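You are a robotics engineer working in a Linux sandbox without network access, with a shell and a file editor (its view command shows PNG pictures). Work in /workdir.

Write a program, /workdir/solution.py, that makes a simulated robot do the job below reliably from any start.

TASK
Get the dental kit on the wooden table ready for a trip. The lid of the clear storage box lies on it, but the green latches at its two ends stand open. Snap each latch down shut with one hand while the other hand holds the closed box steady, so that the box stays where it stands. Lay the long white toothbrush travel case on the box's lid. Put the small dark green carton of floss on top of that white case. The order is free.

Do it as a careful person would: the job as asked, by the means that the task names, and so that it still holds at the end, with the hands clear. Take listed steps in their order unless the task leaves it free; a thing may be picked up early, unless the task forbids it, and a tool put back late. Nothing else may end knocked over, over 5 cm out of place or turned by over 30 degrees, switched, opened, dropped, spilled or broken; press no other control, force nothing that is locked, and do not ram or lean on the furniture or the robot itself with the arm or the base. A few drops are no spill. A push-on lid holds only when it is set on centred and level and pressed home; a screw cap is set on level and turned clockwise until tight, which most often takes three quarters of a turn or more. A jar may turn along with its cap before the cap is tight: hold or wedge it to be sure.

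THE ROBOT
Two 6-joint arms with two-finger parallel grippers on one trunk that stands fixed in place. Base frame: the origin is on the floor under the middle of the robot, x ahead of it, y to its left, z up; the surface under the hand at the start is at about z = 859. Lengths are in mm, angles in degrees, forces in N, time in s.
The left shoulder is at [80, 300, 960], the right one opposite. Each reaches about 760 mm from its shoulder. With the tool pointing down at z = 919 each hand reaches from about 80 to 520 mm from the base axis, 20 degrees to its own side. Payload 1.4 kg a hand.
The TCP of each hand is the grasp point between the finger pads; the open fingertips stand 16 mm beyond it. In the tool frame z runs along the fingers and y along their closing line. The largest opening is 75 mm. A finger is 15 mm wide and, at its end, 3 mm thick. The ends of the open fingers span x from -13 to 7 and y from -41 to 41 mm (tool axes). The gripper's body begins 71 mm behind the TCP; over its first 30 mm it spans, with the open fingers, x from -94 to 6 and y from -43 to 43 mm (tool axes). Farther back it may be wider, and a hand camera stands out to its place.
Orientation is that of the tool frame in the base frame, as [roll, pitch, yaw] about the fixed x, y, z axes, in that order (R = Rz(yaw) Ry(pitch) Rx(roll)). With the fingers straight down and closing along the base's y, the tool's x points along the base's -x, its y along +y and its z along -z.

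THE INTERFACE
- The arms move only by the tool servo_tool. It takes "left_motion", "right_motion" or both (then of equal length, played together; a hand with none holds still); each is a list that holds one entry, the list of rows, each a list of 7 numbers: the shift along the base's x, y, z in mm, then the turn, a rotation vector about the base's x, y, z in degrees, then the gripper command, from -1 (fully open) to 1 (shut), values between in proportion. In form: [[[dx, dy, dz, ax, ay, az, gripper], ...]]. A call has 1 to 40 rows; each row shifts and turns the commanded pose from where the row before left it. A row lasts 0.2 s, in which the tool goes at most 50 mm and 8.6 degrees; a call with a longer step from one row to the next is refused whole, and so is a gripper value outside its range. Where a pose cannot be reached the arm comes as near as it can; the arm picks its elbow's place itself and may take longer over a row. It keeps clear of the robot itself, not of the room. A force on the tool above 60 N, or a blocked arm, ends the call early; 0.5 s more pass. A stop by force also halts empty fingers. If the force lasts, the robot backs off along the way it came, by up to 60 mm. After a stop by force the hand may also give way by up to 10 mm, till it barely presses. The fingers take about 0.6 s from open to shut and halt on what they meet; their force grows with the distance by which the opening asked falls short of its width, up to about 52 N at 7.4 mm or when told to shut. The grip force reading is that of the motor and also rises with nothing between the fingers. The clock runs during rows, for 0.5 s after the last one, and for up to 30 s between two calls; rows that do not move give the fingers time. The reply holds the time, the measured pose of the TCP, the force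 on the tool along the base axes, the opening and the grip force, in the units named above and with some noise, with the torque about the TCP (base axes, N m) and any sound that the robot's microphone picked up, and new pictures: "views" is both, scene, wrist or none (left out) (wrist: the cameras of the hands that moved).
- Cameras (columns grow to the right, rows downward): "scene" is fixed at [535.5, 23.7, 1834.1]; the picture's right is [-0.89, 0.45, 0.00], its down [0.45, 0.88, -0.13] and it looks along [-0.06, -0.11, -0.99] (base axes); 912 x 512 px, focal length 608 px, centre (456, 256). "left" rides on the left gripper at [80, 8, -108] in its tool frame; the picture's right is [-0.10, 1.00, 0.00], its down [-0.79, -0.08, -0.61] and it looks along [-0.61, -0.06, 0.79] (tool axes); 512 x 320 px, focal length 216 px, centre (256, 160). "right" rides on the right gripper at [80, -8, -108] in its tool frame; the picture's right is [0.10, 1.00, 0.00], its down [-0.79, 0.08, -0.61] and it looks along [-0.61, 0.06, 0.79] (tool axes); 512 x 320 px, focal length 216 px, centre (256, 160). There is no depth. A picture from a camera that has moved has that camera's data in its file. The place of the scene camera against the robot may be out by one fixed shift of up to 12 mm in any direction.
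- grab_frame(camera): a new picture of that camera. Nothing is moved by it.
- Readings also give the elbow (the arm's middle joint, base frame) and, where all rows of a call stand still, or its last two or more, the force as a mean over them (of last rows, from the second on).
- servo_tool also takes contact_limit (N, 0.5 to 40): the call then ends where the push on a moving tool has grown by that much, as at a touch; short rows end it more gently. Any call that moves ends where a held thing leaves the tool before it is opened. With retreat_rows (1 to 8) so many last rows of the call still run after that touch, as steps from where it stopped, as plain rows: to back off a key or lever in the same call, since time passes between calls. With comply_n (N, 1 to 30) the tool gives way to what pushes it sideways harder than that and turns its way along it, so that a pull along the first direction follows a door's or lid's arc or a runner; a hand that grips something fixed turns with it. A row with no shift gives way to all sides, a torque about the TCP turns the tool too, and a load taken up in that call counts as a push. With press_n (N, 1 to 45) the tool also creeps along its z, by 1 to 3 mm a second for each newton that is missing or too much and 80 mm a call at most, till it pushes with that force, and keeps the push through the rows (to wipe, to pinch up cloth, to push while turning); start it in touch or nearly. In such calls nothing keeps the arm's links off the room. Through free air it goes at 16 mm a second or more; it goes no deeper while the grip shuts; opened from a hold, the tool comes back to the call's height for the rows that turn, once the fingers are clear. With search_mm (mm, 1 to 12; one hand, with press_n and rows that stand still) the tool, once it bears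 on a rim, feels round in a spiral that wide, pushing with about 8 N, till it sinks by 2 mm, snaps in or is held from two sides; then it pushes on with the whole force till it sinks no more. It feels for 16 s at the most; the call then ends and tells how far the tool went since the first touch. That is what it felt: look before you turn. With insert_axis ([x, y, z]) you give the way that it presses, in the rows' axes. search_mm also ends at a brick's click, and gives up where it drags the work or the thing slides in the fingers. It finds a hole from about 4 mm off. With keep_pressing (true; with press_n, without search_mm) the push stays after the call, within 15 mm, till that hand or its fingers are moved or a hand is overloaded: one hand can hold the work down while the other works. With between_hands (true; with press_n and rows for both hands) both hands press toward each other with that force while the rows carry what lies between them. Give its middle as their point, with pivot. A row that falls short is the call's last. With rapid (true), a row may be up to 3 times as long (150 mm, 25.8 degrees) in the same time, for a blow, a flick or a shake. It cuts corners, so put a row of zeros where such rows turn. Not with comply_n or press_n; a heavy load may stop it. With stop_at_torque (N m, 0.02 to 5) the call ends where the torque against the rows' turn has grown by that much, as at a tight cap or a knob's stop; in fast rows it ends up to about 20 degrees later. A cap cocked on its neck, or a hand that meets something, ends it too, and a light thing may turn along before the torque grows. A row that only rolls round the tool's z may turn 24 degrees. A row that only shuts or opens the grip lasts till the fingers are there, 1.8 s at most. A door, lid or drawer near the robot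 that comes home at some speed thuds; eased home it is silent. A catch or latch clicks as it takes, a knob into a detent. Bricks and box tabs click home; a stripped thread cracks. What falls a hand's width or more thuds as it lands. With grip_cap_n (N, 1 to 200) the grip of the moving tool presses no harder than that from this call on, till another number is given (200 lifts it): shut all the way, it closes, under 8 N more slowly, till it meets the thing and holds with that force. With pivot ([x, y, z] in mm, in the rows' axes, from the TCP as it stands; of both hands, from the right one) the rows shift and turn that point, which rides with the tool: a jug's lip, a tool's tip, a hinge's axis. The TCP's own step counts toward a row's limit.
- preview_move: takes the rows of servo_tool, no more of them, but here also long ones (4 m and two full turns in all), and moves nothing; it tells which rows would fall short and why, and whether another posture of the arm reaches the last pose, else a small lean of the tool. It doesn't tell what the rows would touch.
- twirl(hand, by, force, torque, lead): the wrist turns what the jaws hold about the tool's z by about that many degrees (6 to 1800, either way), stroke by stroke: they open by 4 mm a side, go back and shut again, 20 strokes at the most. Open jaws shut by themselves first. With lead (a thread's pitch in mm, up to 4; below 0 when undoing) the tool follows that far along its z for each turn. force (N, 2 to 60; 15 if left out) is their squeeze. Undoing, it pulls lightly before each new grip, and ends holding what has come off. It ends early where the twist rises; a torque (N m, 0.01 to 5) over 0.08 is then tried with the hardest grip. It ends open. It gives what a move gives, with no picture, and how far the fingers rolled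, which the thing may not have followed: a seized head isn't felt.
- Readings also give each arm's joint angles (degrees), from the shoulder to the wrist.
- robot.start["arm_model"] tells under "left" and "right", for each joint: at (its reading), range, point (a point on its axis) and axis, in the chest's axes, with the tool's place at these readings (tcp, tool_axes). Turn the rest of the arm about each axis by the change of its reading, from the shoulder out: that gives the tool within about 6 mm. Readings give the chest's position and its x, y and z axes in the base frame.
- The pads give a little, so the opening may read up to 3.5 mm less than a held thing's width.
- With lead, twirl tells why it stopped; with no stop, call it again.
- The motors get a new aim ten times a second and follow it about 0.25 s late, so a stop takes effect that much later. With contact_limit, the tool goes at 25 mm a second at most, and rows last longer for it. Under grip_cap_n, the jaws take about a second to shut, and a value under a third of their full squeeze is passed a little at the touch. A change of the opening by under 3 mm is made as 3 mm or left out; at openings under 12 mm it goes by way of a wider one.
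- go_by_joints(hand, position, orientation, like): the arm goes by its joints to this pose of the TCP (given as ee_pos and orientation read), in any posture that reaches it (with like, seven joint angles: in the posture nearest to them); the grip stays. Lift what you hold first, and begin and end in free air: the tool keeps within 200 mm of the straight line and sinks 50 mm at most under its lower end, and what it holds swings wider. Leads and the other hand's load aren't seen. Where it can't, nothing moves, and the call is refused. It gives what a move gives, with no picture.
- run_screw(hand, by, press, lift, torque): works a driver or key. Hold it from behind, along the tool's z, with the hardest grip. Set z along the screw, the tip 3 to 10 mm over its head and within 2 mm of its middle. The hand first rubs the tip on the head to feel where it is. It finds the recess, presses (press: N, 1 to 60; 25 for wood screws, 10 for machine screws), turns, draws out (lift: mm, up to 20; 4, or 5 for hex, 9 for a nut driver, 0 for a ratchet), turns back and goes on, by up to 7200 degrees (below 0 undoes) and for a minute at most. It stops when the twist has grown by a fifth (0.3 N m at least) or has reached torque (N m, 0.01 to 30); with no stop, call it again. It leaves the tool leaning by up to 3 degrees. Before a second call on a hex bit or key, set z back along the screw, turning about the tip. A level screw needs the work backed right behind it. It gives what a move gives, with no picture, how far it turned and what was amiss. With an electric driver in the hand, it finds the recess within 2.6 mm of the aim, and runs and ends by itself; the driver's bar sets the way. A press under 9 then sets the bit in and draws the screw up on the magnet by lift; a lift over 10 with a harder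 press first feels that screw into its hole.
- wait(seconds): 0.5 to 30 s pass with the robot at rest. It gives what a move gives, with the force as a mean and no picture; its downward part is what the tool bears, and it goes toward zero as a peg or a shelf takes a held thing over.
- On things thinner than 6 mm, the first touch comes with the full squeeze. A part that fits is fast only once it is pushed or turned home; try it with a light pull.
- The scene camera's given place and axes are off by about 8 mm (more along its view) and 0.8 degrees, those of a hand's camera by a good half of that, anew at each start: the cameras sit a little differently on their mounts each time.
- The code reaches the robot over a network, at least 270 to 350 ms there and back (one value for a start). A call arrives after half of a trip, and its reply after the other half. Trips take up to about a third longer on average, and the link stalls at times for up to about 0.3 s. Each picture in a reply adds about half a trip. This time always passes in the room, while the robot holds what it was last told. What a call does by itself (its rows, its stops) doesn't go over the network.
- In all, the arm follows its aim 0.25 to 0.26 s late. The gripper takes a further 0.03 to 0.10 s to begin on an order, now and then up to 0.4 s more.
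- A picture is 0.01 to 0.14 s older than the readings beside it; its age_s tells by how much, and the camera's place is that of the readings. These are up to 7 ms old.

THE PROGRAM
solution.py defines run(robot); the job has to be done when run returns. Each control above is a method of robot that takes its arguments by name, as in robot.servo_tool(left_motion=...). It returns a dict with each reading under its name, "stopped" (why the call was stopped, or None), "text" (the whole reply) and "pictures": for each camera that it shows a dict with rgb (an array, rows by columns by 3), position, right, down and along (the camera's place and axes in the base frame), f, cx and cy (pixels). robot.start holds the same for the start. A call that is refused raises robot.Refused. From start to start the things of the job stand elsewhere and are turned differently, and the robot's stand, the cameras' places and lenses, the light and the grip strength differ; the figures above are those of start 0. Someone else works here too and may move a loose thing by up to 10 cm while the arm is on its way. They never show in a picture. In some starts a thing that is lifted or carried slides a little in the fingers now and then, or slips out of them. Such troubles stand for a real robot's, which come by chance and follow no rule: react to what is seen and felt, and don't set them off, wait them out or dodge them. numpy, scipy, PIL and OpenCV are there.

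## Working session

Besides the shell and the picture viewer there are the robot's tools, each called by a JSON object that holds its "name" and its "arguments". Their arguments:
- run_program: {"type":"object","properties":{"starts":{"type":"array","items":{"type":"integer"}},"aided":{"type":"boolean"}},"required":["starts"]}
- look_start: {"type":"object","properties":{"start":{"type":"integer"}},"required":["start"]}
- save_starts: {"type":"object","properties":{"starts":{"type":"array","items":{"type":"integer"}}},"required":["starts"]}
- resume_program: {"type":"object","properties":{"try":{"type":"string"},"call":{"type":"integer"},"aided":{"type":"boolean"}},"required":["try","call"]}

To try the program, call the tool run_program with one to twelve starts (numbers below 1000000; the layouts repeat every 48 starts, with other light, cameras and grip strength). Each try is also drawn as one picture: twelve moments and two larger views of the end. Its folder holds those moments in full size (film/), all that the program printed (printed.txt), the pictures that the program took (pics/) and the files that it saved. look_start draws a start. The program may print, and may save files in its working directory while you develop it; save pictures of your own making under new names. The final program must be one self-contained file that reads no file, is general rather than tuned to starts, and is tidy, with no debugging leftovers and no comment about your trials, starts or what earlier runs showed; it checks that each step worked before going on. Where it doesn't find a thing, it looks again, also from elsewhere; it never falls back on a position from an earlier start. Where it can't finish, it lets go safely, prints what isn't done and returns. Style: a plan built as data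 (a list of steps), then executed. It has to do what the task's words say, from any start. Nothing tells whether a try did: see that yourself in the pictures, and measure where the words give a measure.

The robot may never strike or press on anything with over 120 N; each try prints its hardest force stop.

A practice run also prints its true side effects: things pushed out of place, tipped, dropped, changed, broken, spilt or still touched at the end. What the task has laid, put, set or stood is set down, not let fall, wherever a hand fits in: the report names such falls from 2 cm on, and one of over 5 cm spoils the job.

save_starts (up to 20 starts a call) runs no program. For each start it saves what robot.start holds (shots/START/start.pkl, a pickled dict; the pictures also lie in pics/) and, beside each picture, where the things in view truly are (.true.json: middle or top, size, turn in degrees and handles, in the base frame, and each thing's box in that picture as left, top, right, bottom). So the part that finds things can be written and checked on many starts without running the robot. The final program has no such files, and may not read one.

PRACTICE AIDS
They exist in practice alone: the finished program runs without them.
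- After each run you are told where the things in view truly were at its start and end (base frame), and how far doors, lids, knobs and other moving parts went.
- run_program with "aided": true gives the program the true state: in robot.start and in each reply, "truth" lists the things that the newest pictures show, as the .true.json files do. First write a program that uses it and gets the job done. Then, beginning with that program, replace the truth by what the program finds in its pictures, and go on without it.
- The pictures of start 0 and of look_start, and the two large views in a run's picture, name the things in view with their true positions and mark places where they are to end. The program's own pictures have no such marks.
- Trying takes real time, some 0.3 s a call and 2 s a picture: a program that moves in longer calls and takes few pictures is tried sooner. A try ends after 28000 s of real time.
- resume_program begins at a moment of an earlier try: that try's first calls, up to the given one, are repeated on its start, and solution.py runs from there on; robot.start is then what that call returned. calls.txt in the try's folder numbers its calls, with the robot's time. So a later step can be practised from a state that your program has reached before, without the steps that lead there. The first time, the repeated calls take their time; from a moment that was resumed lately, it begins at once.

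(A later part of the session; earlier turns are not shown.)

```bash
cd /workdir && cat src/c_motion.py
```

```text
# ---------------------------------------------------------------- choosing poses

ROUGH_HAND = np.array([(0, 0, 4, 14), (-12, 0, -22, 28), (-38, 0, -66, 58), (-44, 0, -120, 42),
                       (40, 0, -122, 22), (88, 0, -119, 30)], float)
TRUNK = np.array([20.0, 0, 700]), np.eye(3), np.array([240.0, 900, 220])
FIRM_PUSH = 34                         # the push on a latch that poses are chosen for
TIP_HALF = np.array([5.3, 1.5, 2])     # half the size of a fingertip
PICK_BACKOFF = (90, 35, 0)      # along the fingers: the far look, the near look, the grasp


def leaning(rows):
    """Tool axes from rows of (lean about x, lean about y, roll)."""
    return spin(rows[..., :3] * [1, 1, 0]) @ rot(Z, rows[..., 2]) @ DOWN


def latch_forces(outward, push):
    """The pushing and the holding hand's forces; the holder takes most of the push and adds friction."""
    return -push * (outward + 0.12 * Z), 0.68 * push * outward - (13 + 0.7 * push) * Z


class Planner:
    """Chooses true joint angles that reach a goal with room to spare."""

    def __init__(self, world):
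        self.world, self.arms = world, world.arms

    def strain(self, hand, q, margin=8):
        """Cost of coming near the joints' limits."""
        arm, reading = self.arms[hand], q - self.world.joint_error(hand)
        left = np.minimum(reading - arm.low, arm.high - reading)
        return (0.1 * over(margin - left) ** 2 + 20 * over(-left)).sum(-1)

    def gaps(self, hand, q, balls, but=()):
        """The arm's distance from the table, from the robot's trunk and from each thing."""
        centres, radii = self.arms[hand].balls(q, balls)
        distances = [centres[..., 2] - self.world.top("table")]
        distances += [block_distance(centres, block) for block in (TRUNK, *self.world.obstacles(but).values())]
        return np.stack([(distance - radii).min(-1) for distance in distances], -1)

    def arm_gap(self, hand, q, other_q):
        own, own_radii = self.arms[hand].balls(q, ROUGH_HAND)
        other, radii = self.arms[OTHER[hand]].balls(other_q, ROUGH_HAND)
        between = cdist(own.reshape(-1, 3), other.reshape(-1, 3)) - np.resize(radii, other.size // 3)
        return (between.min(-1).reshape(own.shape[:-1]) - own_radii).min(-1)

    def crowding(self, hand, q, balls, but=()):
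        """Cost of a working pose near the table or near things; the fingertips may go nearer than the rest."""
        tips = balls[:, 2] > -20
        near, rest = self.gaps(hand, q, balls[tips], but), self.gaps(hand, q, balls[~tips], but)
        return (over(9 - near[..., 1:]) ** 2).sum(-1) + 0.5 * (over(12 - rest) ** 2).sum(-1)

    def load(self, hand, opening):
        """The balls of a hand together with points over what it holds."""
        balls = hand_balls(opening)
        for name, thing in self.world.things.items():
            if thing.support == hand:
                origin, axes, size = self.world.block(name)
                points = np.vstack([BRICK * size * [1, share, 1] for share in (0.15, 0.45, 0.75, 1)])
                balls.append(np.c_[placed(points, origin, axes), np.zeros(len(points))])
        return np.vstack(balls)

    def route(self, hand, start, goal, opening, other_q):
        """A smooth path of joint angles that keeps away from the things and from the other arm."""
        arm, balls = self.arms[hand], self.load(hand, opening)
        way = np.linspace(0, 1, 15)[:, None]
        line = start + (goal - start) * way ** 2 * (3 - 2 * way)

        def paths(rows):
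            return line + 3 * way * (1 - way) * ((1 - way) * rows[..., None, :6] + way * rows[..., None, 6:])

        def gaps(q):
            return np.concatenate([self.gaps(hand, q, balls), self.arm_gap(hand, q, other_q)[..., None]], -1)

        def cost(rows):
            q = paths(rows)
            length = norm(np.diff(arm.pose(q)[0], axis=-2)) + 2 * norm(np.diff(q, axis=-2))
            return (over(wanted - gaps(q)) ** 2).sum((-1, -2)) + self.strain(hand, q).sum(-1) + 0.5 * length.sum(-1)

        free, tcp = gaps(line), arm.pose(line)[0]
        wanted = np.minimum(32, np.minimum(*(free[k] + 0.35 * norm(tcp - tcp[k])[:, None] for k in (0, -1))))
        if (free > wanted - 3).all():
            return line
        path = paths(minimise(cost, np.zeros(12), np.tile([25, 35, 35, 35, 25, 25], 2), 240, 10)[0])
        if (gaps(path) < np.minimum(free[[0, -1]].min(0), 5) - 4).any():
            raise Trouble(f"no free way for the {hand} hand")
        return np.clip(path, arm.low, arm.high)

    def view(self, hand, points, other_q, distance, seen_from=()):
        """A pose from which the hand's camera has these points in view, away from earlier viewpoints."""
        arm, (mount, mount_axes) = self.arms[hand], self.world.mounts[hand]

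        def cost(q):
            tcp, axes = arm.pose(q)
            eye = tcp + axes @ mount
            local = (points - eye[:, None]) @ axes @ mount_axes
            across, down = np.degrees([abs(np.arctan2(local[..., 0], local[..., 2])),
                                       np.arctan2(local[..., 1], local[..., 2])])
            hidden = over(across, 42) + over(abs(down), 30) + over(np.minimum(down + 9, 34 - across + 0.4 * down))
            sight = eye - points.mean(0)
            return ((hidden ** 2).mean(-1) + ((norm(sight) - distance) / 20) ** 2 + 40 * (1 - unit(sight)[:, 2])
                    + sum(over(160 - norm(eye - earlier)) ** 2 / 300 for earlier in seen_from) + self.strain(hand, q, 12)
                    + (over(65 - self.gaps(hand, q, self.load(hand, 75))) ** 2).sum(-1)
                    + over(60 - self.arm_gap(hand, q, other_q)) ** 2 + 15 * (1 + axes[:, 2, 2]) + (q[:, 5] / 50) ** 2)

        return minimise(cost, [20, 15, 85, 30, 90, 0], [45, 50, 55, 52, 45, 100])[0]

    def latch_stroke(self, hand, latch, finger, rows, depth=23):
        """Joint angles that take a fingertip from above a latch round with it till it is down.
        finger: 0 for both together, 1 or -1 for one of the open ones; rows: leaning and shift along the hinge."""
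        origin, axes = self.world.hinge(latch)
        plate = axes @ rot(X, [0, 0, 0, -22, -45, -68, -90])
        tool = leaning(rows)
        above = LATCH_PLATE[1][2] + abs(plate[..., 2] @ tool) @ TIP_HALF + [20, 20, 0, 0, 0, 0, 0]
        tips = (origin + plate[..., 1] * np.r_[15, 15, np.linspace(15, depth, 5)][:, None]
                + plate[..., 2] * above[..., None] + rows[..., None, 3:] * axes[:, 0])
        tips[..., 0, :] += 22 * (Z - tool[..., 2])
        return self.arms[hand].solve(tips - (tool @ fingertip(finger))[..., None, :], tool[..., None, :, :])

    def lid_touch(self, hand, latch, rows):
        """Joint angles that bring the shut fingertips down on the lid; rows: leaning and place from the hinge."""
        origin, axes = self.world.hinge(latch)
        tool = leaning(rows)[..., None, :, :]
        tips = origin + rows[..., None, 3:] @ axes.T[:2] + np.outer(np.array([40, 18, 0]) + HINGE_INSET[1] + 3, Z)
        return self.arms[hand].solve(tips - tool @ fingertip(0), tool)

    def touch_cost(self, hand, latch, finger, q, force):
        """Cost of strokes q that end with a fingertip, and nothing else, pushing on the box."""
        arm, balls, tip = self.arms[hand], np.vstack(hand_balls(75 * abs(finger))), fingertip(finger)
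        tcp, tool = arm.pose(q[:, -1])
        centres = placed(balls[:, :3], tcp, tool)
        origin, axes, size = self.world.block("box")
        tub, lid = (origin, axes, size - 10 * Y), (origin + (size[2] - 11) * Z, axes, np.r_[size[:2] + [10, 0], 11])
        from_box = np.minimum(block_distance(centres, tub), block_distance(centres, lid)) - balls[:, 3]
        from_latch = block_distance(centres, self.world.plate(latch, 0)) - balls[:, 3]
        higher = centres[..., 2] - (tcp + tool @ tip)[:, 2:]
        too_near = np.maximum(np.minimum(0.12 * norm(balls[:, :3] - tip) - 1, 10) - from_box,
                              np.minimum(0.2 * higher - 0.5, 10) - from_latch)
        return (self.strain(hand, q).max(-1) + 0.2 * self.strain(hand, arm.pushing(q[:, -1], tip, force), 3)
                + 100 * over(arm.wind_up(q[:, -1], tip, force), 0.7) ** 2
                + 3 * over(too_near).max(-1) ** 2 + 15 * (1 + tool[:, 2, 2])
                + self.crowding(hand, q[:, -1], balls, ("box", latch)))

    def latch_push(self, hand, latch, finger):
        """The best way for this finger to push a latch: cost and row."""
        force = latch_forces(self.world.hinge(latch)[1][:, 1], FIRM_PUSH)[0]

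        def cost(rows):
            q = self.latch_stroke(hand, latch, finger, rows)
            return self.touch_cost(hand, latch, finger, q, force) + (rows[:, 3] / 12) ** 2 + 5 * abs(finger)

        return minimise(cost, np.zeros(4), [85, 85, 180, 24], 3000, 10)[::-1]

    def box_hold(self, hand, latch, finger, stroke):
        """The best row for holding the box against the other hand's stroke."""
        (origin, axes), pusher = self.world.hinge(latch), self.arms[OTHER[hand]]
        push, force = latch_forces(axes[:, 1], FIRM_PUSH)
        tcp, tool = pusher.pose(stroke[-1])
        line = (tcp + tool @ fingertip(finger) - origin) @ axes[:, 0]
        other_aim = pusher.pushing(stroke[-1], fingertip(finger), push)

        def cost(rows):
            q = self.lid_touch(hand, latch, rows)
            aim = self.arms[hand].pushing(q[:, -1], fingertip(0), force)
            return (self.touch_cost(hand, latch, 0, q, force) + 0.02 * over(20 - self.arm_gap(hand, aim, other_aim)) ** 2
                    + 0.3 * over(35 - self.arm_gap(hand, q, stroke[::3])).max(-1) ** 2
                    + ((rows[:, 3] - line) / 12) ** 2 + ((rows[:, 4] + 165) / 30) ** 2)

        return minimise(cost, [0, 0, 0, 0, -155], [65, 65, 180, 50, 65], 3000)[0]

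    def setting_down(self, hand, target, grip, rows, heights):
        """Joint angles that hold a thing at these heights over a target.
        grip: the thing's foot and axes in the tool frame; rows: (across, along, turn) on the target."""
        origin, axes, size = self.world.block(target)
        tool = rot(Z, heading(axes[:, 0]) + rows[..., 2]) @ np.swapaxes(grip[1], -1, -2)
        tcp = origin + rows[..., :2] @ axes.T[:2] + size[2] * Z - apply(tool, grip[0])
        return self.arms[hand].solve(tcp[..., None, :] + np.outer(heights, Z), tool[..., None, :, :])

    def setting_cost(self, hand, name, target, grip, rows, balls):
        q = self.setting_down(hand, target, grip, rows, (30, 0))
        cost = self.strain(hand, q).max(-1) + self.crowding(hand, q[:, 1], balls[balls[:, 2] < -20], (name,))
        askew = abs((rows[:, 2] + 90) % 180 - 90)
        if target != "box":
            return cost + (askew / 25) ** 2 + (rows[:, 1] / 15) ** 2
        origin, axes, _ = self.world.block(target)
        from_other = norm((origin + rows[:, :2] @ axes.T[:2] - self.arms[OTHER[hand]].base)[:, :2])
        return (cost + (askew / 12) ** 2 + (rows[:, 0] / 10) ** 2 + (rows[:, 1] / 10) ** 2
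                + (over(from_other, 540) / 20) ** 2)

    def setting(self, hand, name, target):
        """The best row for setting down what the hand holds."""
        origin, axes, size = self.world.block(name)
        balls = np.vstack(hand_balls(min(abs(axes[1]) @ size + 20, 75)))
        return minimise(lambda rows: self.setting_cost(hand, name, target, (origin, axes), rows, balls),
                        [0, 0, 0], LEEWAY[target], 1000)[0]

    def grip(self, name, quarter, rows):
        """A thing's foot and axes in the tool frame, and the opening that goes round it.
        rows: (tilt about the closing line, roll and turn against the thing, shift along the thing)."""
        size = self.world.block(name)[2]
        tool = rot(Z, 90 * quarter + rows[..., 2]) @ rot(X, rows[..., 1]) @ rot(Y, rows[..., 0]) @ DOWN
        width = size[1 - quarter % 2]
        opening = min(width + 26, 75)
        height = 5 + 5.5 * abs(tool[..., 2, 0]) + opening / 2 * abs(tool[..., 2, 1])
        middle = rows[..., 3:4] * Y * (size[1] > 70) + size[2] / 2 * Z
        tip = middle + tool[..., 2] * ((height - size[2] / 2) / tool[..., 2, 2])[..., None]
        axes = np.swapaxes(tool, -1, -2)
        return (FINGER[0, 0] * Z - apply(axes, tip), axes), opening

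    def taking(self, hand, name, grip):
        """Joint angles that approach a thing and end with it at this place in the tool frame."""
        origin, axes, _ = self.world.block(name)
        tool = (axes @ np.swapaxes(grip[1], -1, -2))[..., None, :, :]
        return self.arms[hand].solve(origin - apply(tool, grip[0][..., None, :] + np.outer(PICK_BACKOFF, Z)), tool)

    def transfer(self, hand, name, target, quarter):
        """The best grasp from one side that also lets the hand set the thing on its target: cost and row."""
        def cost(rows):
            grip, opening = self.grip(name, quarter, rows)
            balls, q = np.vstack(hand_balls(opening)), self.taking(hand, name, grip)
            return (self.strain(hand, q).max(-1) + self.crowding(hand, q[:, 1:], balls, (name,)).max(-1)
                    + self.crowding(hand, q[:, 2], balls[balls[:, 2] < -70])
                    + self.setting_cost(hand, name, target, grip, rows[:, 4:], balls)
                    + ((rows[:, :4] / [18, 3, 3, 12]) ** 2).sum(-1) + opening / 5)

        row, least = minimise(cost, np.zeros(7), [55, 22, 18, 60, *LEEWAY[target]], 2400, 10)
        return least, row


# ---------------------------------------------------------------- moving

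class Body:
    """Drives the arms by joint angles and keeps the newest readings."""
    FRICTION = np.array([0.3, 0.6, 0.7, 1.1, 0.45, 0.35])    # degrees by which a moving joint trails

    def __init__(self, robot):
        self.robot, self.clicks = robot, 0
        self.arms = {hand: Arm(hand, robot.start) for hand in HANDS}
        shots = self.read(robot.start)
        self.world = World(self.arms, shots)
        for hand in HANDS:
            self.world.observe(shots[hand])
        self.command, self.adrift = dict(self.joints), set()
        self.aim = dict.fromkeys(HANDS, 75)
        self.way = {hand: np.zeros(6, int) for hand in HANDS}
        self.lead = {hand: np.outer([0, 1, -1], self.FRICTION) for hand in HANDS}

    def read(self, reply):
        self.joints = {hand: np.delete(np.array(reply[hand + "_joint angles"], float), 2) for hand in HANDS}
        self.openings = {hand: reply[hand + "_gripper_width"] for hand in HANDS}
        self.clicks += any(line.startswith("heard") and "click" in line for line in reply["text"].splitlines())
        return {camera: Shot(camera, picture, self.joints, self.openings)
                for camera, picture in (reply.get("pictures") or {}).items()}

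    def true(self, hand):
        return self.joints[hand] + self.world.joint_error(hand)

    def anchor(self, hand):
        """Rows are relative, so after a stop the commanded pose has to be made known again."""
        tcp, axes = self.arms[hand].pose(self.command[hand])
        try:
            reply = self.robot.go_by_joints(hand=hand, position=tcp.tolist(), like=np.insert(self.command[hand], 2, 0).tolist(),
                                            orientation=Rotation.from_matrix(axes).as_euler("xyz", degrees=True).tolist())
        except self.robot.Refused:
            return
        self.read(reply)
        if reply["stopped"]:
            self.command[hand] = self.joints[hand]
        else:
            self.adrift.remove(hand)

    def drive(self, commands, step=30, rest=0, and_back=False, **options):
        """Send the hands through lists of commanded joint angles, by at most step mm a row, and rest for some rows."""
        for hand in sorted(self.adrift & set(commands)):
            self.anchor(hand)
        paths = {hand: np.vstack([self.command[hand], np.clip(path, self.arms[hand].low - [0, 0, 4, 0, 0, 0] + 0.5,
                                                              self.arms[hand].high - 0.5)])
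                 for hand, path in commands.items()}

        def rows(hand, q):
            tcp, axes = self.arms[hand].pose(q)
            turns = Rotation.from_matrix(axes[1:] @ np.swapaxes(axes[:-1], 1, 2)).as_rotvec()
            return np.c_[np.diff(tcp, axis=0), np.degrees(turns), np.full(len(turns), 1 - self.aim[hand] / 37.5)]

        def along(path, marks):
            return np.stack([np.interp(marks, np.arange(len(path)), column) for column in path.T], -1)

        count = len(next(iter(paths.values())))
        marks = np.linspace(0, count - 1, 20 * count - 19)
        fine = np.array([rows(hand, along(path, marks)) for hand, path in paths.items()])
        need = np.maximum(norm(fine[..., :3]) / step, norm(fine[..., 3:6]) / min(7.5, step / 2)).max(0)
        run = np.r_[0, np.cumsum(need + 1e-9)]
        marks = np.interp(np.linspace(0, run[-1], int(run[-1]) + 2), run, marks)
        marks = np.r_[marks, [marks[-1]] * rest, marks[-2::-1] if and_back else []]
        for first in range(0, len(marks) - 1, 40):
            pieces = {hand: along(path, marks[first:first + 41]) for hand, path in paths.items()}
            reply = self.robot.servo_tool(**{hand + "_motion": [rows(hand, q).tolist()] for hand, q in pieces.items()},
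                                          **options)
            shots = self.read(reply)
            if reply["stopped"] or "out of reach" in reply["text"]:
                self.command.update({hand: self.joints[hand] for hand in paths})
                self.adrift.update(paths)
                raise Trouble(f"a move ended early ({reply['stopped'] or 'out of reach'})")
            self.command.update({hand: q[-1] for hand, q in pieces.items()})
        return shots

    def follow(self, hand, path, step=30, within=None, free=True):
        """Move through true joint angles, then correct till within so many mm. Each joint's command leads
        by as much as the joint has been trailing at the end of free moves."""
        path = np.atleast_2d(path) - self.world.joint_error(hand)
        each, arm = np.arange(6), self.arms[hand]
        for _ in range(3):
            commands, start, last = [], self.joints[hand], self.joints[hand]
            for q in path:
                moving = abs(q - last) > 0.08
                self.way[hand] = np.where(moving, np.sign(q - last), self.way[hand]).astype(int)
                lead = self.lead[hand][self.way[hand], each]
                commands += [q + lead] if commands else [start + lead, q + lead]
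                last = np.where(moving, q, last)
            self.drive({hand: commands}, step, rest=1)
            trail = self.command[hand] - self.joints[hand] - lead
            moved = (self.joints[hand] - start) * self.way[hand] > 0.05
            telling = free & (moved | (trail * self.way[hand] > 0))
            self.lead[hand][self.way[hand], each] += 0.5 * np.clip(trail, -0.8, 0.8) * telling
            path = path[-1:]
            if within is None or norm(arm.pose(path[0])[0] - arm.pose(self.joints[hand])[0]) < within:
                return

    def fingers(self, hand, opening, force=200):
        self.aim[hand] = min(opening, 75)
        self.drive({hand: [self.command[hand]]}, rest=3, grip_cap_n=force)

    def shoot(self, camera):
        hand = camera if camera in HANDS else HANDS[0]
        return self.drive({hand: [self.command[hand]]}, views="wrist" if camera in HANDS else "scene")[camera]
```

```bash
cd /workdir && cat src/d_job.py
```

```text
# ---------------------------------------------------------------- the job

class Job:
    """The steps of the plan. Each checks its own result and raises Trouble if that is not right."""

    def __init__(self, robot):
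        self.body = Body(robot)
        self.world = self.body.world
        self.planner = Planner(self.world)
        self.troubles = Trouble, robot.Refused
        self.done, self.unseen, self.taken_at = set(), set(SIZES), {}
        self.pushes, self.lookouts = dict.fromkeys(LATCH_END, 0), iter(LOOKOUTS * ATTEMPTS)

    def travel(self, hand, goal, step=35):
        body = self.body
        body.follow(hand, self.planner.route(hand, body.true(hand), goal, body.openings[hand],
                                             body.true(OTHER[hand]))[1:], step)

    def rise(self, hand, height):
        """Lift a hand, drawing it back along its fingers as far as its reach needs."""
        arm, start = self.body.arms[hand], self.body.true(hand)
        tcp, axes = arm.pose(start)
        goal = tcp + height * unit(Z - axes[:, 2])

        def cost(q):
            there, turned = arm.pose(q)
            return (norm(there - goal) / 3) ** 2 + 100 * ((turned - axes) ** 2).sum((1, 2)) + self.planner.strain(hand, q)

        self.body.follow(hand, np.linspace(start, minimise(cost, start, np.full(6, height / 3), 1500, 12)[0], 4)[1:], 20)

    def parked(self, hand):
        return norm(self.body.joints[hand] - PARKED) < 5

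    def park(self, *hands):
        for hand in hands:
            if not self.parked(hand):
                self.travel(hand, PARKED + self.world.joint_error(hand))

    def look(self, hand, name, may_be_hidden=False):
        """Take a picture in which a thing must be found, where it was or anywhere else."""
        shot = self.body.shoot(hand)
        seen = self.world.observe(shot, [name])[name]
        if not (seen or (seen is None and may_be_hidden) or self.world.find(name, shot)):
            raise Trouble(f"the {name} is not seen where it was")

    def view(self, hand, points, distance, seen_from=()):
        self.travel(hand, self.planner.view(hand, points, self.body.true(OTHER[hand]), distance, seen_from))
        return self.body.shoot(hand)

    def search(self, *needed):
        """See all things with the scene camera; for a needed one that it misses, look over the table with the hands."""
        def take_in(shot):
            seen = self.world.observe(shot, self.unseen)
            self.unseen -= {name for name in SIZES if name in self.unseen and (seen.get(name) or self.world.find(name, shot))}

        self.park(*HANDS)
        self.unseen = set(SIZES)
        take_in(self.body.shoot("scene"))
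        while self.unseen.intersection(needed):
            spot = next(self.lookouts, None)
            if not spot:
                raise Trouble(f"the {min(self.unseen.intersection(needed))} is nowhere to be seen")
            hand = "left" if spot[1] > 0 else "right"
            self.park(OTHER[hand])
            take_in(self.view(hand, [*spot, self.world.top("table")] + BRICK * [200, 200, 0], 330))

    def need(self, *names):
        if self.unseen.intersection(names):
            self.search(*names)

    def survey(self):
        """Find the things, and show them to each hand from two sides, which measures that arm's errors too."""
        world = self.world
        for hand in HANDS:
            if not self.parked(hand):
                self.rise(hand, 130)
        self.search("box", *GRIP_FORCE)
        for hand, arm in self.body.arms.items():
            name = min(GRIP_FORCE, key=lambda name: norm(world.block(name)[0] - arm.base))
            latch = min(LATCH_END, key=lambda latch: norm(world.hinge(latch)[0] - arm.base))
            points = np.vstack([placed(BRICK * size, origin, axes)
                                for origin, axes, size in (world.block(name), world.plate(latch, 90))])
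            eyes = []
            for _ in range(4):
                shot = self.view(hand, points, 270, eyes)
                seen = world.observe(shot, [name])
                eyes.append(world.camera(shot)[0])
                for other in SIZES:
                    if other not in seen or (other == name and not seen[name]):
                        world.find(other, shot)
                if len(eyes) > 1 and seen["box"]:
                    break
            self.park(hand)

    def shut_latch(self, latch):
        """One hand holds the box by its lid while the other folds the latch down and pushes till it clicks."""
        body, world, planner = self.body, self.world, self.planner
        if latch in self.done:
            return
        if self.pushes[latch] == len(PUSH_DEPTHS):
            raise Trouble("the latch does not click")
        self.need("box")
        (_, push), pusher, finger = min(((planner.latch_push(hand, latch, finger), hand, finger)
                                         for hand in HANDS for finger in (0, 1, -1)), key=lambda way: way[0][0])
        holder, depth = OTHER[pusher], PUSH_DEPTHS[self.pushes[latch]]
        tips = {pusher: fingertip(finger), holder: fingertip(0)}

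        def stroke():
            return planner.latch_stroke(pusher, latch, finger, push, depth)

        def press(forces, step, **how):
            commands = {}
            for hand, force in forces.items():
                arm, touch = body.arms[hand], (stands[hand], tips[hand])
                commands[hand] = [arm.pushing(*touch, force / max(1, arm.wind_up(*touch, force), norm(force) / max(PUSHES)))]
            body.drive(commands, step, **how)

        hold = planner.box_hold(holder, latch, finger, stroke())
        if planner.arm_gap(pusher, stroke(), body.true(holder)).min() < 50:
            self.park(holder)
        body.fingers(pusher, 75 * abs(finger))
        body.fingers(holder, 0)
        self.travel(pusher, stroke()[0])
        self.look(pusher, "box")
        self.travel(holder, planner.lid_touch(holder, latch, hold)[0])
        world.observe(body.shoot(holder))
        body.follow(holder, planner.lid_touch(holder, latch, hold)[1:], 10, free=False)
        outward = world.hinge(latch)[1][:, 1]
        for share in (0.5, 1):
            stands = dict(body.joints)
            press({holder: share * latch_forces(outward, 0)[1]}, 10)
        body.follow(pusher, stroke()[1], 12)
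        self.look(pusher, "box")
        self.pushes[latch] += 1
        clicks = body.clicks
        try:
            body.follow(pusher, stroke()[1:], 5, free=False)
            stands[pusher] = body.joints[pusher]
            for strength in PUSHES:
                if body.clicks == clicks:
                    press(dict(zip((pusher, holder), latch_forces(outward, strength))), 17, rest=4, and_back=True)
        finally:
            if body.clicks > clicks:
                self.done.add(latch)
            world.assume(world.at[latch], *((0, 2) if latch in self.done else (30, 30)))
        body.follow(pusher, stroke()[-2::-1], 15)
        body.follow(holder, planner.lid_touch(holder, latch, hold)[::-1], 15)
        world.doubt("box", (2, 2, 0, 0, 0, 1))
        if latch not in self.done:
            raise Trouble("the latch has not clicked")

    def lies_on(self, name, target):
        """Whether a thing is believed to lie well inside the top of another."""
        origin, axes, size = self.world.block(target)
        offset = abs((self.world.block(name)[0] - origin) @ axes)[:2]
        return self.world.things[name].support == target and bool((offset < size[:2] * [0.3, 0.38]).all())

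    def check_held(self, hand, name):
        origin, axes, size = self.world.block(name)
        if not -7 < self.body.openings[hand] - size[abs(axes[1]).argmax()] < 5:
            raise Trouble(f"the {name} is not squarely between the fingers")

    def reach_for(self, name, target):
        """Bring open fingers round a thing in a way that suits its target, looking on the way.
        Returns the hand, or None if the thing has been moved meanwhile."""
        body, world, planner = self.body, self.world, self.planner
        origin, axes, size = world.block(name)
        ways = [(hand, quarter) for hand, arm in body.arms.items() for quarter in range(4)
                if size[1 - quarter % 2] < 60 and arm.side * origin[1] < 120]
        (cost, row), hand, quarter = min(((planner.transfer(hand, name, target, quarter), hand, quarter)
                                          for hand, quarter in ways), key=lambda way: way[0][0])
        if cost > 1000:
            raise Trouble(f"the {name} cannot be reached")
        grip, opening = planner.grip(name, quarter, row)
        self.park(OTHER[hand])
        body.fingers(hand, opening)
        self.travel(hand, planner.taking(hand, name, grip)[0])
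        for stage in range(3):
            if stage:
                body.follow(hand, planner.taking(hand, name, grip)[1:stage + 1], 10, within=2)
            self.look(hand, name, may_be_hidden=stage == 2)
            place, turn, shape = world.block(name)
            if norm(place - origin) > 8 or norm(np.cross(turn[0], axes[0])) > 0.1 or abs(shape[2] - size[2]) > 4:
                if stage:
                    self.rise(hand, 50)
                return None
            origin = place
        return hand

    def pick(self, name, target):
        """Take a thing and lift it; returns the hand."""
        body, world = self.body, self.world
        hand = next(filter(None, (self.reach_for(name, target) for _ in range(4))), None)
        if not hand:
            raise Trouble(f"the {name} does not stay in one place")
        body.fingers(hand, 0, GRIP_FORCE[name])
        self.taken_at[hand] = body.true(hand), world.things[name].support
        world.hold(name, hand, body.joints)
        self.check_held(hand, name)
        self.rise(hand, 40)
        self.check_held(hand, name)
        return hand

    def release(self, hand, name, support):
        """Open the fingers from a thing that stands on its support, and draw the hand back."""
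        body, world = self.body, self.world
        origin, axes, _ = world.block(name, None, body.joints)
        world.lay(name, support, origin, heading(axes[:, 1]) - 90, 4)
        body.fingers(hand, body.openings[hand] + 22)
        self.rise(hand, 60)

    def put(self, name, target):
        """Carry a thing over its target, lower it there and let go."""
        body, world, planner = self.body, self.world, self.planner
        self.need(name, target)
        if name in self.done and self.lies_on(name, target):
            return
        if target != "box" and not self.lies_on(target, "box"):
            raise Trouble(f"the {target} is not in its place")
        hand = self.pick(name, target)

        def above(*heights):
            return planner.setting_down(hand, target, world.block(name), row, heights)

        shot = body.shoot("scene")
        if world.observe(shot, [target])[target] is False:
            world.find(target, shot)
        row = planner.setting(hand, name, target)
        self.travel(hand, above(35)[0], 22)
        self.check_held(hand, name)
        world.observe(body.shoot(hand), [name])
        body.follow(hand, above(12), 6, within=2)
        world.observe(body.shoot(hand), [name])
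        self.check_held(hand, name)
        body.follow(hand, above(10, -3), 4, free=False)
        self.check_held(hand, name)
        self.release(hand, name, target)
        self.done.add(name)
        self.search(name, target)
        if not self.lies_on(name, target):
            raise Trouble(f"the {name} does not lie well on the {target}")

    def withdraw(self):
        """With the hands parked, see once more that everything is as asked."""
        self.search("box", *GRIP_FORCE)
        self.park(*HANDS)
        for entry in PLAN:
            args = entry.get("args")
            if entry["step"] == "put" and not self.lies_on(*args):
                raise Trouble("the {} is not on the {}".format(*args))
            if entry["step"] == "shut_latch" and self.world.get(*args)[0] > 35:
                self.done.discard(*args)
                raise Trouble("a latch stands open")

    def make_safe(self):
        """After trouble: stop pressing, put back what is still held, and take the hands away."""
        body, world = self.body, self.world
        body.drive({hand: [body.joints[hand]] for hand in HANDS}, 15, rest=4)
        for hand, arm in body.arms.items():
            name = next((name for name, thing in world.things.items() if thing.support == hand), None)
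            if name:
                grasp, support = self.taken_at[hand]
                tcp, axes = arm.pose(grasp)
                if body.openings[hand] > 8 and norm(arm.pose(body.true(hand))[0] - tcp) > 8:
                    self.travel(hand, arm.solve(tcp + 15 * (Z - axes[:, 2]), axes), 20)
                    body.follow(hand, grasp, 5, free=False)
                self.release(hand, name, support)
            elif not self.parked(hand):
                self.rise(hand, 60)
        self.park(*HANDS)

    def attempt(self, step, *args):
        """Try a step a few times, making safe and looking afresh in between; returns what stood in its way."""
        for _ in range(ATTEMPTS):
            try:
                return step(*args)
            except self.troubles as trouble:
                last, self.unseen = trouble, set(SIZES)
            for _ in range(ATTEMPTS):
                with suppress(*self.troubles):
                    self.make_safe()
                    break
        return last


def run(robot):
    job = Job(robot)
    for _ in range(PASSES):
        troubles = {entry["goal"]: job.attempt(getattr(job, entry["step"]), *entry.get("args", ())) for entry in PLAN}
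        if not any(troubles.values()):
            return
    for goal, trouble in troubles.items():
        if trouble:
            print(f"Not done: {goal} ({trouble})")
```

```bash
cd /workdir && cat src/b_vision.py
```

```text
# ---------------------------------------------------------------- seeing

WOOD = np.array([0.75, 0.60, 0.38])
# After balancing on the wood: the hue, the departures from it and the saturations at which likeness is 0 and 1.
COLOURS = dict(box=(76, (27, 15), (0.36, 0.58)), floss=(137, (42, 24), (0.28, 0.56)),
               shaded_floss=(112, (50, 34), (0.15, 0.35)),
               lozenges=(4, (18, 10), (0.58, 0.76)), tester=(44, (15, 7), (0.6, 0.76)))


def sample(image, pixels):
    """The image's values at pixels (..., 2) that lie between the grid's points."""
    flat = pixels.reshape(len(pixels), -1, 2).astype(np.float32)
    values = cv2.remap(image, flat, None, cv2.INTER_LINEAR, borderMode=cv2.BORDER_REPLICATE)
    return values.reshape(pixels.shape[:-1] + image.shape[2:])


def fill_hull(image, pixels, value):
    if len(pixels):
        hull = cv2.convexHull(np.clip(pixels * 8, -8e4, 8e4).astype(np.int32))
        cv2.fillConvexPoly(image, hull, value, shift=3)


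def match(evidence, outlines, rim):
    """At each pixel: how well the evidence fills these outlines, laid around it, and ends there."""
    half = np.minimum(abs(np.vstack(outlines)).max(0) + rim + 1, 400).astype(int)
    inside = np.zeros(2 * half[::-1] + 1, np.float32)
    for outline in outlines:
        fill_hull(inside, outline + half, 1)
    around = cv2.dilate(inside, cv2.getStructuringElement(cv2.MORPH_ELLIPSE, (2 * rim + 1,) * 2)) - inside
    kernel = 0.6 * inside / (inside.sum() + 1) - 0.4 * around / (around.sum() + 1)
    return cv2.filter2D(evidence, -1, kernel, borderType=cv2.BORDER_CONSTANT)


class Shot:
    """A picture with the readings at its time, and how much each pixel looks like each thing."""

    def __init__(self, camera, picture, joints, openings):
        self.camera, self.joints, self.openings = camera, joints, openings
        self.origin = np.array(picture["position"])
        self.axes = Rotation.from_matrix(np.c_[picture["right"], picture["down"], picture["along"]]).as_matrix()
        self.focal, self.middle = picture["f"], np.array([picture["cx"], picture["cy"]]) - 0.5
        rgb = cv2.GaussianBlur(np.asarray(picture["rgb"], np.float32) / 255, (0, 0), 0.6)
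        hue, saturation, value = cv2.split(cv2.cvtColor(rgb, cv2.COLOR_RGB2HSV))
        wood = rgb[(abs(hue - 39) < 17) & (abs(saturation - 0.55) < 0.2) & (value > 0.3)]
        if len(wood) > 2000:
            rgb *= WOOD / np.median(wood[wood[:, 0] >= np.median(wood[:, 0])], 0)
        hue, saturation, value = cv2.split(cv2.cvtColor(rgb, cv2.COLOR_RGB2HSV))
        self.tones = np.sqrt(rgb)
        self.likeness = {}
        for name, (middle, departures, saturations) in COLOURS.items():
            like = (ramp(abs((hue - middle + 180) % 360 - 180), *departures) * ramp(saturation, *saturations)
                    * ramp(value, 0.04, 0.1))
            self.likeness[name] = cv2.morphologyEx(like, cv2.MORPH_CLOSE, np.ones((5, 5)))
        shaded = 0.42 * self.likeness.pop("shaded_floss") * ramp(value, 0.58, 0.45)
        self.likeness["floss"] = np.maximum(self.likeness["floss"], shaded)
        self.likeness["case"] = ramp(saturation, 0.42, 0.25) * ramp(value, 0.25, 0.42)
        if camera == "scene":
            self.likeness["case"] *= 0.5 + 0.5 * ramp(value, 0.62, 0.8)
        self.likeness["fingers"] = ramp(value, 0.42, 0.24)


@dataclass
class Thing:
    support: str = "table"      # the table, another thing or a hand
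    attitude: np.ndarray = field(default_factory=lambda: np.eye(3))


@dataclass
class Fit:
    share: float                # of the visible outline that lies on edges in the picture
    cover: float                # how much of the thing's colour there is inside it
    surprise: float             # squared standard deviations from what was believed
    mean: np.ndarray
    covariance: np.ndarray

    def good(self):
        return bool(self.share > 0.58 and self.cover > 0.22 and self.surprise < 30)

    def merit(self):
        return self.share - 0.01 * self.surprise


class World:
    """What is believed about the things, the cameras and the joints. Methods that take a state
    work on stacks of states as well."""

    def __init__(self, arms, shots):
        self.arms, self.things, self.mounts = arms, {}, {}
        sizes = dict(table=1, scene=8, **{name: 1 for name in LATCH_END}, **{name: 9 for name in SIZES})
        for hand in HANDS:
            sizes.update({hand: 8, hand + " joints": 6, hand + " slack": 6})
        ends = np.cumsum(list(sizes.values()))
        self.at = {name: np.arange(end - size, end) for (name, size), end in zip(sizes.items(), ends)}
        self.mean, self.covariance = np.zeros(ends[-1]), np.zeros((ends[-1], ends[-1]))
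        self.assume(self.at["table"], TABLE_HEIGHT, 8)
        # A camera's errors: shift, turn, focal length, and the pixels by which outlines swell.
        self.assume(self.at["scene"], 0, [10, 10, 12, 0.7, 0.7, 0.7, 0.005, 0.4])
        for name, size in SIZES.items():
            self.assume(self.at[name][6:], size, np.array(size) * (0.01 if name == "box" else 0.025))
        for name in LATCH_END:
            self.assume(self.at[name], 90, 3)
        for hand, arm in arms.items():
            shot = shots[hand]
            q = shot.joints[hand]
            tcp, axes = arm.pose(q)
            self.mounts[hand] = (shot.origin - tcp) @ axes, axes.T @ shot.axes
            self.assume(self.at[hand], 0, [3.5, 3.5, 3.5, 0.5, 0.5, 0.5, 0.008, 0.4])
            # The joints are off by degrees, yet together they move the tool by millimetres only.
            lever = (arm.pose(q + np.eye(6))[0] - tcp) / 9
            block = np.ix_(*[self.at[hand + " joints"]] * 2)
            self.covariance[block] = np.linalg.inv(np.diag(np.array([1, 2.5, 3, 3.5, 2, 2]) ** -2) + lever @ lever.T)

    def assume(self, index, mean, deviation):
        """Start some entries of the state afresh."""
        self.mean[index] = mean
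        self.covariance[index] = self.covariance[:, index] = 0
        self.covariance[index, index] = np.square(deviation)

    def get(self, name, state=None):
        return (self.mean if state is None else state)[..., self.at[name]]

    def joint_error(self, hand, state=None):
        return self.get(hand + " joints", state) + self.get(hand + " slack", state)

    def top(self, name, state=None):
        if name == "table":
            return self.get(name, state)[..., 0]
        values = self.get(name, state)
        return self.top(self.things[name].support, state) + values[..., 2] + values[..., 8]

    def block(self, name, state=None, joints=None):
        """Middle of the foot, axes and size of a thing; of a held one in the tool frame, unless joints are given."""
        thing, values = self.things[name], self.get(name, state)
        origin, axes = values[..., :3], spin(values[..., 3:6]) @ thing.attitude
        if thing.support not in HANDS:
            origin = origin + self.top(thing.support, state)[..., None] * Z
        elif joints:
            tcp, tool = self.tool(thing.support, joints, state)
            origin, axes = tcp + apply(tool, origin), tool @ axes
        return origin, axes, values[..., 6:]

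    def tool(self, hand, joints, state=None):
        return self.arms[hand].pose(joints[hand] + self.joint_error(hand, state))

    def hinge(self, latch, state=None):
        """A latch's hinge: its middle, and axes with x along it, y away from the box and z up."""
        origin, axes, size = self.block("box", state)
        axes = axes * [LATCH_END[latch], LATCH_END[latch], 1]
        return origin + apply(axes, size * [0, 0.5, 1] - [0, *HINGE_INSET]), axes

    def plate(self, latch, angle):
        """The block of a latch that stands open by this angle."""
        (origin, axes), (low, high) = self.hinge(latch), np.array(LATCH_PLATE)
        axes = axes @ rot(X, angle - 90)
        return origin + axes @ [0, (low[1] + high[1]) / 2, low[2]], axes, high - low

    def obstacles(self, but=()):
        """Blocks around all that lies about, by name."""
        blocks = {name: self.block(name) for name, thing in self.things.items() if thing.support not in HANDS}
        if "box" in blocks:
            blocks.update({latch: self.plate(latch, self.get(latch)[0]) for latch in LATCH_END})
        return {name: block for name, block in blocks.items() if name not in but}

    def beneath(self, name, places):
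        """What a thing would lie on at each of these places."""
        supports = np.full(places.shape[:-1], "table")
        for below in takewhile(name.__ne__, ("box", "case")):
            if below in self.obstacles():
                origin, axes, size = self.block(below)
                supports[(abs((places - origin)[..., :2] @ axes[:2, :2]) < size[:2] / 2).all(-1)] = below
        return supports

    def lay(self, name, support, place, yaw, doubt):
        """Believe that a thing lies on a support, at about this place and turn."""
        self.things[name] = Thing(support, rot(Z, yaw))
        self.assume(self.at[name][:6], [*place[:2], 0, 0, 0, 0], [doubt, doubt, 0.5, 0.3, 0.3, min(doubt, 10)])

    def hold(self, name, hand, joints):
        """Believe that a thing has been taken between the fingers."""
        (origin, axes, size), (tcp, tool) = self.block(name), self.tool(hand, joints)
        foot = (origin - tcp) @ tool
        foot[1] = -axes[:, 2] @ tool[:, 1] * size[2] / 2
        self.things[name] = Thing(hand, tool.T @ axes)
        self.assume(self.at[name][:6], [*foot, 0, 0, 0], [2, 1, 2, 3, 3, 3])

    def doubt(self, name, deviation):
        """Allow for a thing having shifted and turned by about this much."""
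        index = self.at[name][:6]
        self.covariance[index, index] += np.square(deviation)

    def points(self, part, shot, state=None):
        """The corners of a part; of a finger, the line that the hand's camera sees as its outline."""
        if part in LATCH_END:
            origin, axes = self.hinge(part, state)
            return placed(corners(*LATCH_PLATE), origin, axes @ rot(X, self.get(part, state)[..., 0] - 90))
        if part in SIZES:
            origin, axes, size = self.block(part, state, shot.joints)
            return placed((BAR if part == "case" else BRICK) * size[..., None, :], origin, axes)
        z, back, front, thick = FINGER.T
        line = np.vstack([np.c_[front, thick, z][-2::-1], np.c_[back, 0 * z, z][:-3]])
        line = (line + Y * shot.openings[shot.camera] / 2) * [1, 1 if part == "finger A" else -1, 1]
        return placed(line, *self.tool(shot.camera, shot.joints, state))

    def camera(self, shot, state=None):
        error = self.get(shot.camera, state)
        origin, axes = self.mounts.get(shot.camera, (shot.origin, shot.axes))
        origin, axes = origin + error[..., :3], spin(error[..., 3:6]) @ axes
        if shot.camera in HANDS:
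            tcp, tool = self.tool(shot.camera, shot.joints, state)
            origin, axes = tcp + apply(tool, origin), tool @ axes
        return origin, axes, shot.focal * (1 + error[..., 6])

    def project(self, points, shot, state=None):
        """Pixels and depths of points."""
        origin, axes, focal = self.camera(shot, state)
        local = (points - origin[..., None, :]) @ axes
        return local[..., :2] / np.maximum(local[..., 2:], 5) * focal[..., None, None] + shot.middle, local[..., 2]

    def clear_of_robot(self, shot):
        """1 where no part of the robot may be in the picture, else 0."""
        clear = np.zeros(shot.tones.shape[:2], np.float32)
        clear[3:-3, 3:-3] = 1
        rays = unit(np.vstack([corners((-1, -1, -1), (1, 1, 1)), np.eye(3), -np.eye(3)]))
        for hand, arm in self.arms.items():
            groups = hand_balls(shot.openings[hand])
            centres, radii = arm.balls(shot.joints[hand] + self.joint_error(hand), np.vstack(groups))
            shells = centres[:, None] + rays * (1.1 * radii + (1.5 if hand == shot.camera else 10))[:, None, None]
            *pieces, links = np.split(shells, np.cumsum([len(group) for group in groups]))
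            pieces = pieces[:3] if hand == shot.camera else pieces + [links[k:k + 2] for k in range(len(links) - 1)]
            for piece in pieces:
                pixels, depth = self.project(piece.reshape(-1, 3), shot)
                fill_hull(clear, pixels[depth > 10], 0)
        return clear

    def clear_view(self, part, shot):
        """1 where nothing may stand before the part in the picture, else 0."""
        if part.startswith("finger"):
            return np.ones(shot.tones.shape[:2], np.float32)
        clear, eye = self.clear_of_robot(shot), self.camera(shot)[0]
        middle = self.points(part, shot).mean(0)
        for other in [*self.things, *(LATCH_END if "box" in self.things else ())]:
            points = self.points(other, shot)
            if other == "box" and part in LATCH_END:
                points = points - 12 * Z
            origin, axes, size = self.obstacles()[other] if other in LATCH_END else self.block(other, None, shot.joints)
            local = (points - origin) @ axes
            nearest = origin + axes @ np.clip((middle - origin) @ axes, local.min(0), local.max(0))
            if other != part and (eye - nearest) @ (nearest - middle) > 0:
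                pixels, depth = self.project(points, shot)
                fill_hull(clear, pixels if depth.max() > 10 else [], 0)
        return clear

    def outline(self, part, shot, state):
        """Evenly spread places on a part's outline: their weights on its points, pixels and outward normals."""
        pixels, depth = self.project(self.points(part, shot, state), shot, state)
        if part.startswith("finger"):
            first, second = np.arange(len(pixels) - 1), np.arange(1, len(pixels))
        else:
            first = cv2.convexHull(pixels.astype(np.float32), returnPoints=False).ravel()
            second = np.roll(first, -1)
        sides = pixels[second] - pixels[first]
        run = np.r_[0, np.cumsum(norm(sides))]
        way = (np.arange(56) + 0.5) / 56 * run[-1]
        k = np.searchsorted(run, way) - 1
        share = ((way - run[k]) / norm(sides)[k])[:, None]
        weights = np.eye(len(pixels))[first[k]] * (1 - share) + np.eye(len(pixels))[second[k]] * share
        places, normals = weights @ pixels, unit(sides[k])[:, ::-1] * [1, -1]
        normals *= np.sign(((places - pixels.mean(0)) * normals).sum())
        weights = weights / np.maximum(depth, 5)
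        return weights / weights.sum(1, keepdims=True), places, normals

    def likely_shift(self, part, colour, shot, clear, states):
        """The shift in the picture that lays the part on its colour, within what the belief allows."""
        pixels = self.project(self.points(part, shot, states), shot, states)[0]
        middle = np.clip(pixels[0].mean(0), 0, np.array(clear.shape[::-1]) - 1).round()
        moves = (pixels[1:] - pixels[0]).mean(1) / 1e-3
        precision = np.linalg.inv(moves.T @ moves + 2 * np.eye(2))
        score = match((2 * shot.likeness[colour] - 1) * clear, [pixels[0] - middle], 5)
        shifts = np.dstack(np.meshgrid(*map(np.arange, clear.shape[::-1]))) - middle
        far = ((shifts @ precision) * shifts).sum(-1)
        return shifts.reshape(-1, 2)[np.argmax(score - 0.012 * far - (far > 25))]

    @staticmethod
    def edges(places, normals, reach, colour, shot, clear):
        """Along each normal the best edge that has the colour inside: its pixel, whether one was found,
        and whether the place is in view."""
        steps = np.arange(-reach - 3, reach + 3.1, 0.5)
        lines = places[:, None] + steps[:, None] * normals[:, None]
        strip = lines[:, :, None] + (normals[:, ::-1] * [1, -1])[:, None, None] * np.array([[-1], [0], [1]])
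        tones, likeness = sample(shot.tones, strip).mean(2), sample(shot.likeness[colour], strip).mean(2)
        k = np.arange(6, len(steps) - 6)
        inside, outside = (np.mean([likeness[:, k + side * d] for d in (3, 4, 5, 6)], 0) for side in (-1, 1))
        slope = norm(tones[:, k + 2] - tones[:, k - 2])
        score = slope * (0.2 + 0.2 * ramp(inside, 0.1, 0.5) + 0.6 * ramp(inside - outside, 0.05, 0.5))
        score *= ramp(inside - outside, -0.3, -0.05)
        best = (score * (1 - 0.4 * (steps[k] / reach) ** 2)).argmax(1)
        near = abs(np.arange(len(k)) - best[:, None]) <= 3
        peak = np.take_along_axis(score, best[:, None], 1)
        weights = over(score - 0.6 * peak) * near + 1e-9
        found = places + normals * (weights @ steps[k] / weights.sum(1))[:, None]
        in_view = sample(clear, np.stack([places - 2 * normals, places + 2 * normals], 1)).min(1) > 0.9
        return found, in_view & (peak[:, 0] > 0.03) & (sample(clear, found[:, None])[:, 0] > 0.9), in_view

    def fit(self, name, shot):
        """The belief as it would be with this thing's outline in this picture; None if that is out of view."""
        parts = dict(box=list(LATCH_END), fingers=["finger A", "finger B"]).get(name, [name])
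        values, vectors = np.linalg.eigh(self.covariance)
        root = (vectors * np.sqrt(over(values))).T
        nudges = np.vstack([np.zeros(len(root)), 1e-3 * root])
        views = {}
        for part in parts:
            if self.project(self.points(part, shot), shot)[1].min() > 15:
                clear = self.clear_view(part, shot)
                if sample(clear, self.outline(part, shot, self.mean)[1][:, None]).mean() > 0.3:
                    views[part] = clear, self.likely_shift(part, name, shot, clear, self.mean + nudges)
        if not views:
            return None
        change = np.zeros(len(root))
        for turn, (reach, tolerance) in enumerate(((7, 4), (6, 2.5), (4, 1.5), (3, 1))):
            targets = []
            for part, (clear, shift) in views.items():
                weights, places, normals = self.outline(part, shot, self.mean + change @ root)
                found, valid, in_view = self.edges(places + shift * (turn == 0), normals, reach, name, shot, clear)
                targets.append((part, weights[in_view], normals[in_view], found[in_view], valid[in_view]))
            valid = np.concatenate([target[-1] for target in targets])
            if len(valid) < 12:
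                return None
            for _ in range(3):
                states, misses, noise = self.mean + change @ root + nudges, [], []
                for part, weights, normals, found, _ in targets:
                    pixels, depth = self.project(weights @ self.points(part, shot, states), shot, states)
                    misses.append(((pixels - found) * normals).sum(-1) + self.get(shot.camera, states)[:, 7:])
                    noise.append(np.hypot(1.0, 0.6 * shot.focal / np.maximum(depth[0], 15)))
                misses = np.hstack(misses) / np.concatenate(noise)
                slopes = (misses[1:] - misses[0]) / 1e-3
                trust = 0.4 * valid / (1 + (misses[0] / tolerance) ** 2) ** 2
                information = (slopes * trust) @ slopes.T + np.eye(len(root))
                change -= np.linalg.solve(information, slopes @ (trust * misses[0]) + change)
        mean, colours = self.mean + change @ root, [0]
        for part, (clear, _) in views.items():
            inside = np.zeros_like(clear)
            fill_hull(inside, self.outline(part, shot, mean)[1], 1)
            colours.extend(shot.likeness[name][inside * clear > 0])
        return Fit(np.mean(valid & (abs(misses[0]) < 1.3)), np.mean(colours), change @ change,
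                   mean, root.T @ np.linalg.solve(information, root))

    def confirm(self, name, shot, may_have_moved=False):
        """Take in a thing's outline. True if it is about where believed, False if not, None if out of view."""
        fit = self.fit(name, shot)
        if fit and may_have_moved:
            before = self.covariance.copy()
            self.doubt(name, (7, 0, 6, 3, 12, 3) if self.things[name].support in HANDS else (20, 20, 0, 0, 0, 10))
            moved, self.covariance = self.fit(name, shot), before
            if moved and moved.good() and moved.merit() > fit.merit() + 0.06:
                fit = moved
        if not (fit and fit.good()):
            return fit and False
        if name in self.obstacles() and self.things[name].support != self.beneath(name, self.get(name, fit.mean)[:3]):
            return False
        self.mean, self.covariance = fit.mean, fit.covariance
        return True

    def observe(self, shot, loose=()):
        """Take in a picture, last of all the things that may have moved; tells of each what confirm tells."""
        if shot.camera in HANDS:
            self.assume(self.at[shot.camera + " slack"], 0, [0.25, 0.25, 0.3, 0.4, 0.4, 0.4])
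            if shot.openings[shot.camera] > 70:
                self.confirm("fingers", shot)
        names = sorted(self.things, key=lambda name: (name in loose and name != "box", list(SIZES).index(name)))
        return {name: self.confirm(name, shot, name in loose) for name in names}

    def candidates(self, name, support, shot, yaws):
        """The likeliest places and turns of a thing on a support, from the picture seen as if from above."""
        cell = 3
        self.lay(name, support, (0, 0), 0, 0)
        shapes = [self.points(part, shot) for part in (LATCH_END if name == "box" else [name])]
        grid = np.dstack(np.broadcast_arrays(*np.meshgrid(np.arange(200, 950, cell), np.arange(-600, 600, cell)),
                                             np.mean(shapes, (0, 1))[2]))
        pixels, depth = self.project(grid, shot)
        evidence = sample((2 * shot.likeness[name] - 1) * self.clear_of_robot(shot), pixels) * (depth > 20)
        scores = np.array([match(evidence, [(shape @ rot(Z, yaw).T)[:, :2] / cell for shape in shapes], 4)
                           for yaw in yaws])
        score, found = scores.max(0), []
        score[self.beneath(name, grid) != support] = 0
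        for _ in range(3):
            index = np.unravel_index(score.argmax(), score.shape)
            if score[index] > 0.3:
                found.append((score[index], grid[index], yaws[scores[(slice(None), *index)].argmax()]))
            score[norm(grid - grid[index]) < 40] = 0
        return found

    def variants(self, name):
        """Other ways in which a thing may be now: a handicap, and what to assume."""
        if name == "box":
            index = np.concatenate([self.at[latch] for latch in LATCH_END])
            return [(0.1, (index, angles, 20)) for angles in product((10, 80), repeat=2)]
        small, middle, long = np.sort(self.get(name)[6:])
        faces = [(middle, long, small), (small, long, middle), (small, middle, long)][:3 if long < 70 else 2]
        return [(0.15 if size[2] > small else -0.1, (self.at[name][6:], size, 0.7)) for size in faces
                if name in GRIP_FORCE and size[2] != self.get(name)[8]]

    def find(self, name, shot):
        """Search a picture for a thing, wherever and however it lay before."""
        before = best = self.mean.copy(), self.covariance.copy(), dict(self.things)
        last_yaw = heading(self.block(name)[1][:, 0]) if name in self.things else 0
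        variants, turns, best_score = [(0, ([], 0, 0))] + self.variants(name), [0], 0
        if shot.camera in HANDS:
            turns = range(0, 180, 30) if max(SIZES[name]) < 70 else (0, -10, 10)
        for support in ["table"] + [below for below in RAISED.get(name, ()) if below in self.obstacles()]:
            self.mean, self.covariance = before[0].copy(), before[1].copy()
            candidates = self.candidates(name, support, shot, last_yaw + np.arange(-90, 90, 6))
            for (score, place, yaw), (handicap, assumed), turn in product(candidates, variants, turns):
                self.mean, self.covariance = before[0].copy(), before[1].copy()
                self.assume(*assumed)
                self.lay(name, support, place, yaw + turn, 60)
                fit = self.fit(name, shot)
                if fit and fit.good() and fit.share > 0.68 and fit.cover > 0.46:
                    score += fit.merit() + 0.5 * fit.cover - handicap
                    if score > best_score:
                        best_score, best = score, (fit.mean, fit.covariance, dict(self.things))
        self.mean, self.covariance, self.things = best
        return best_score > 0
```

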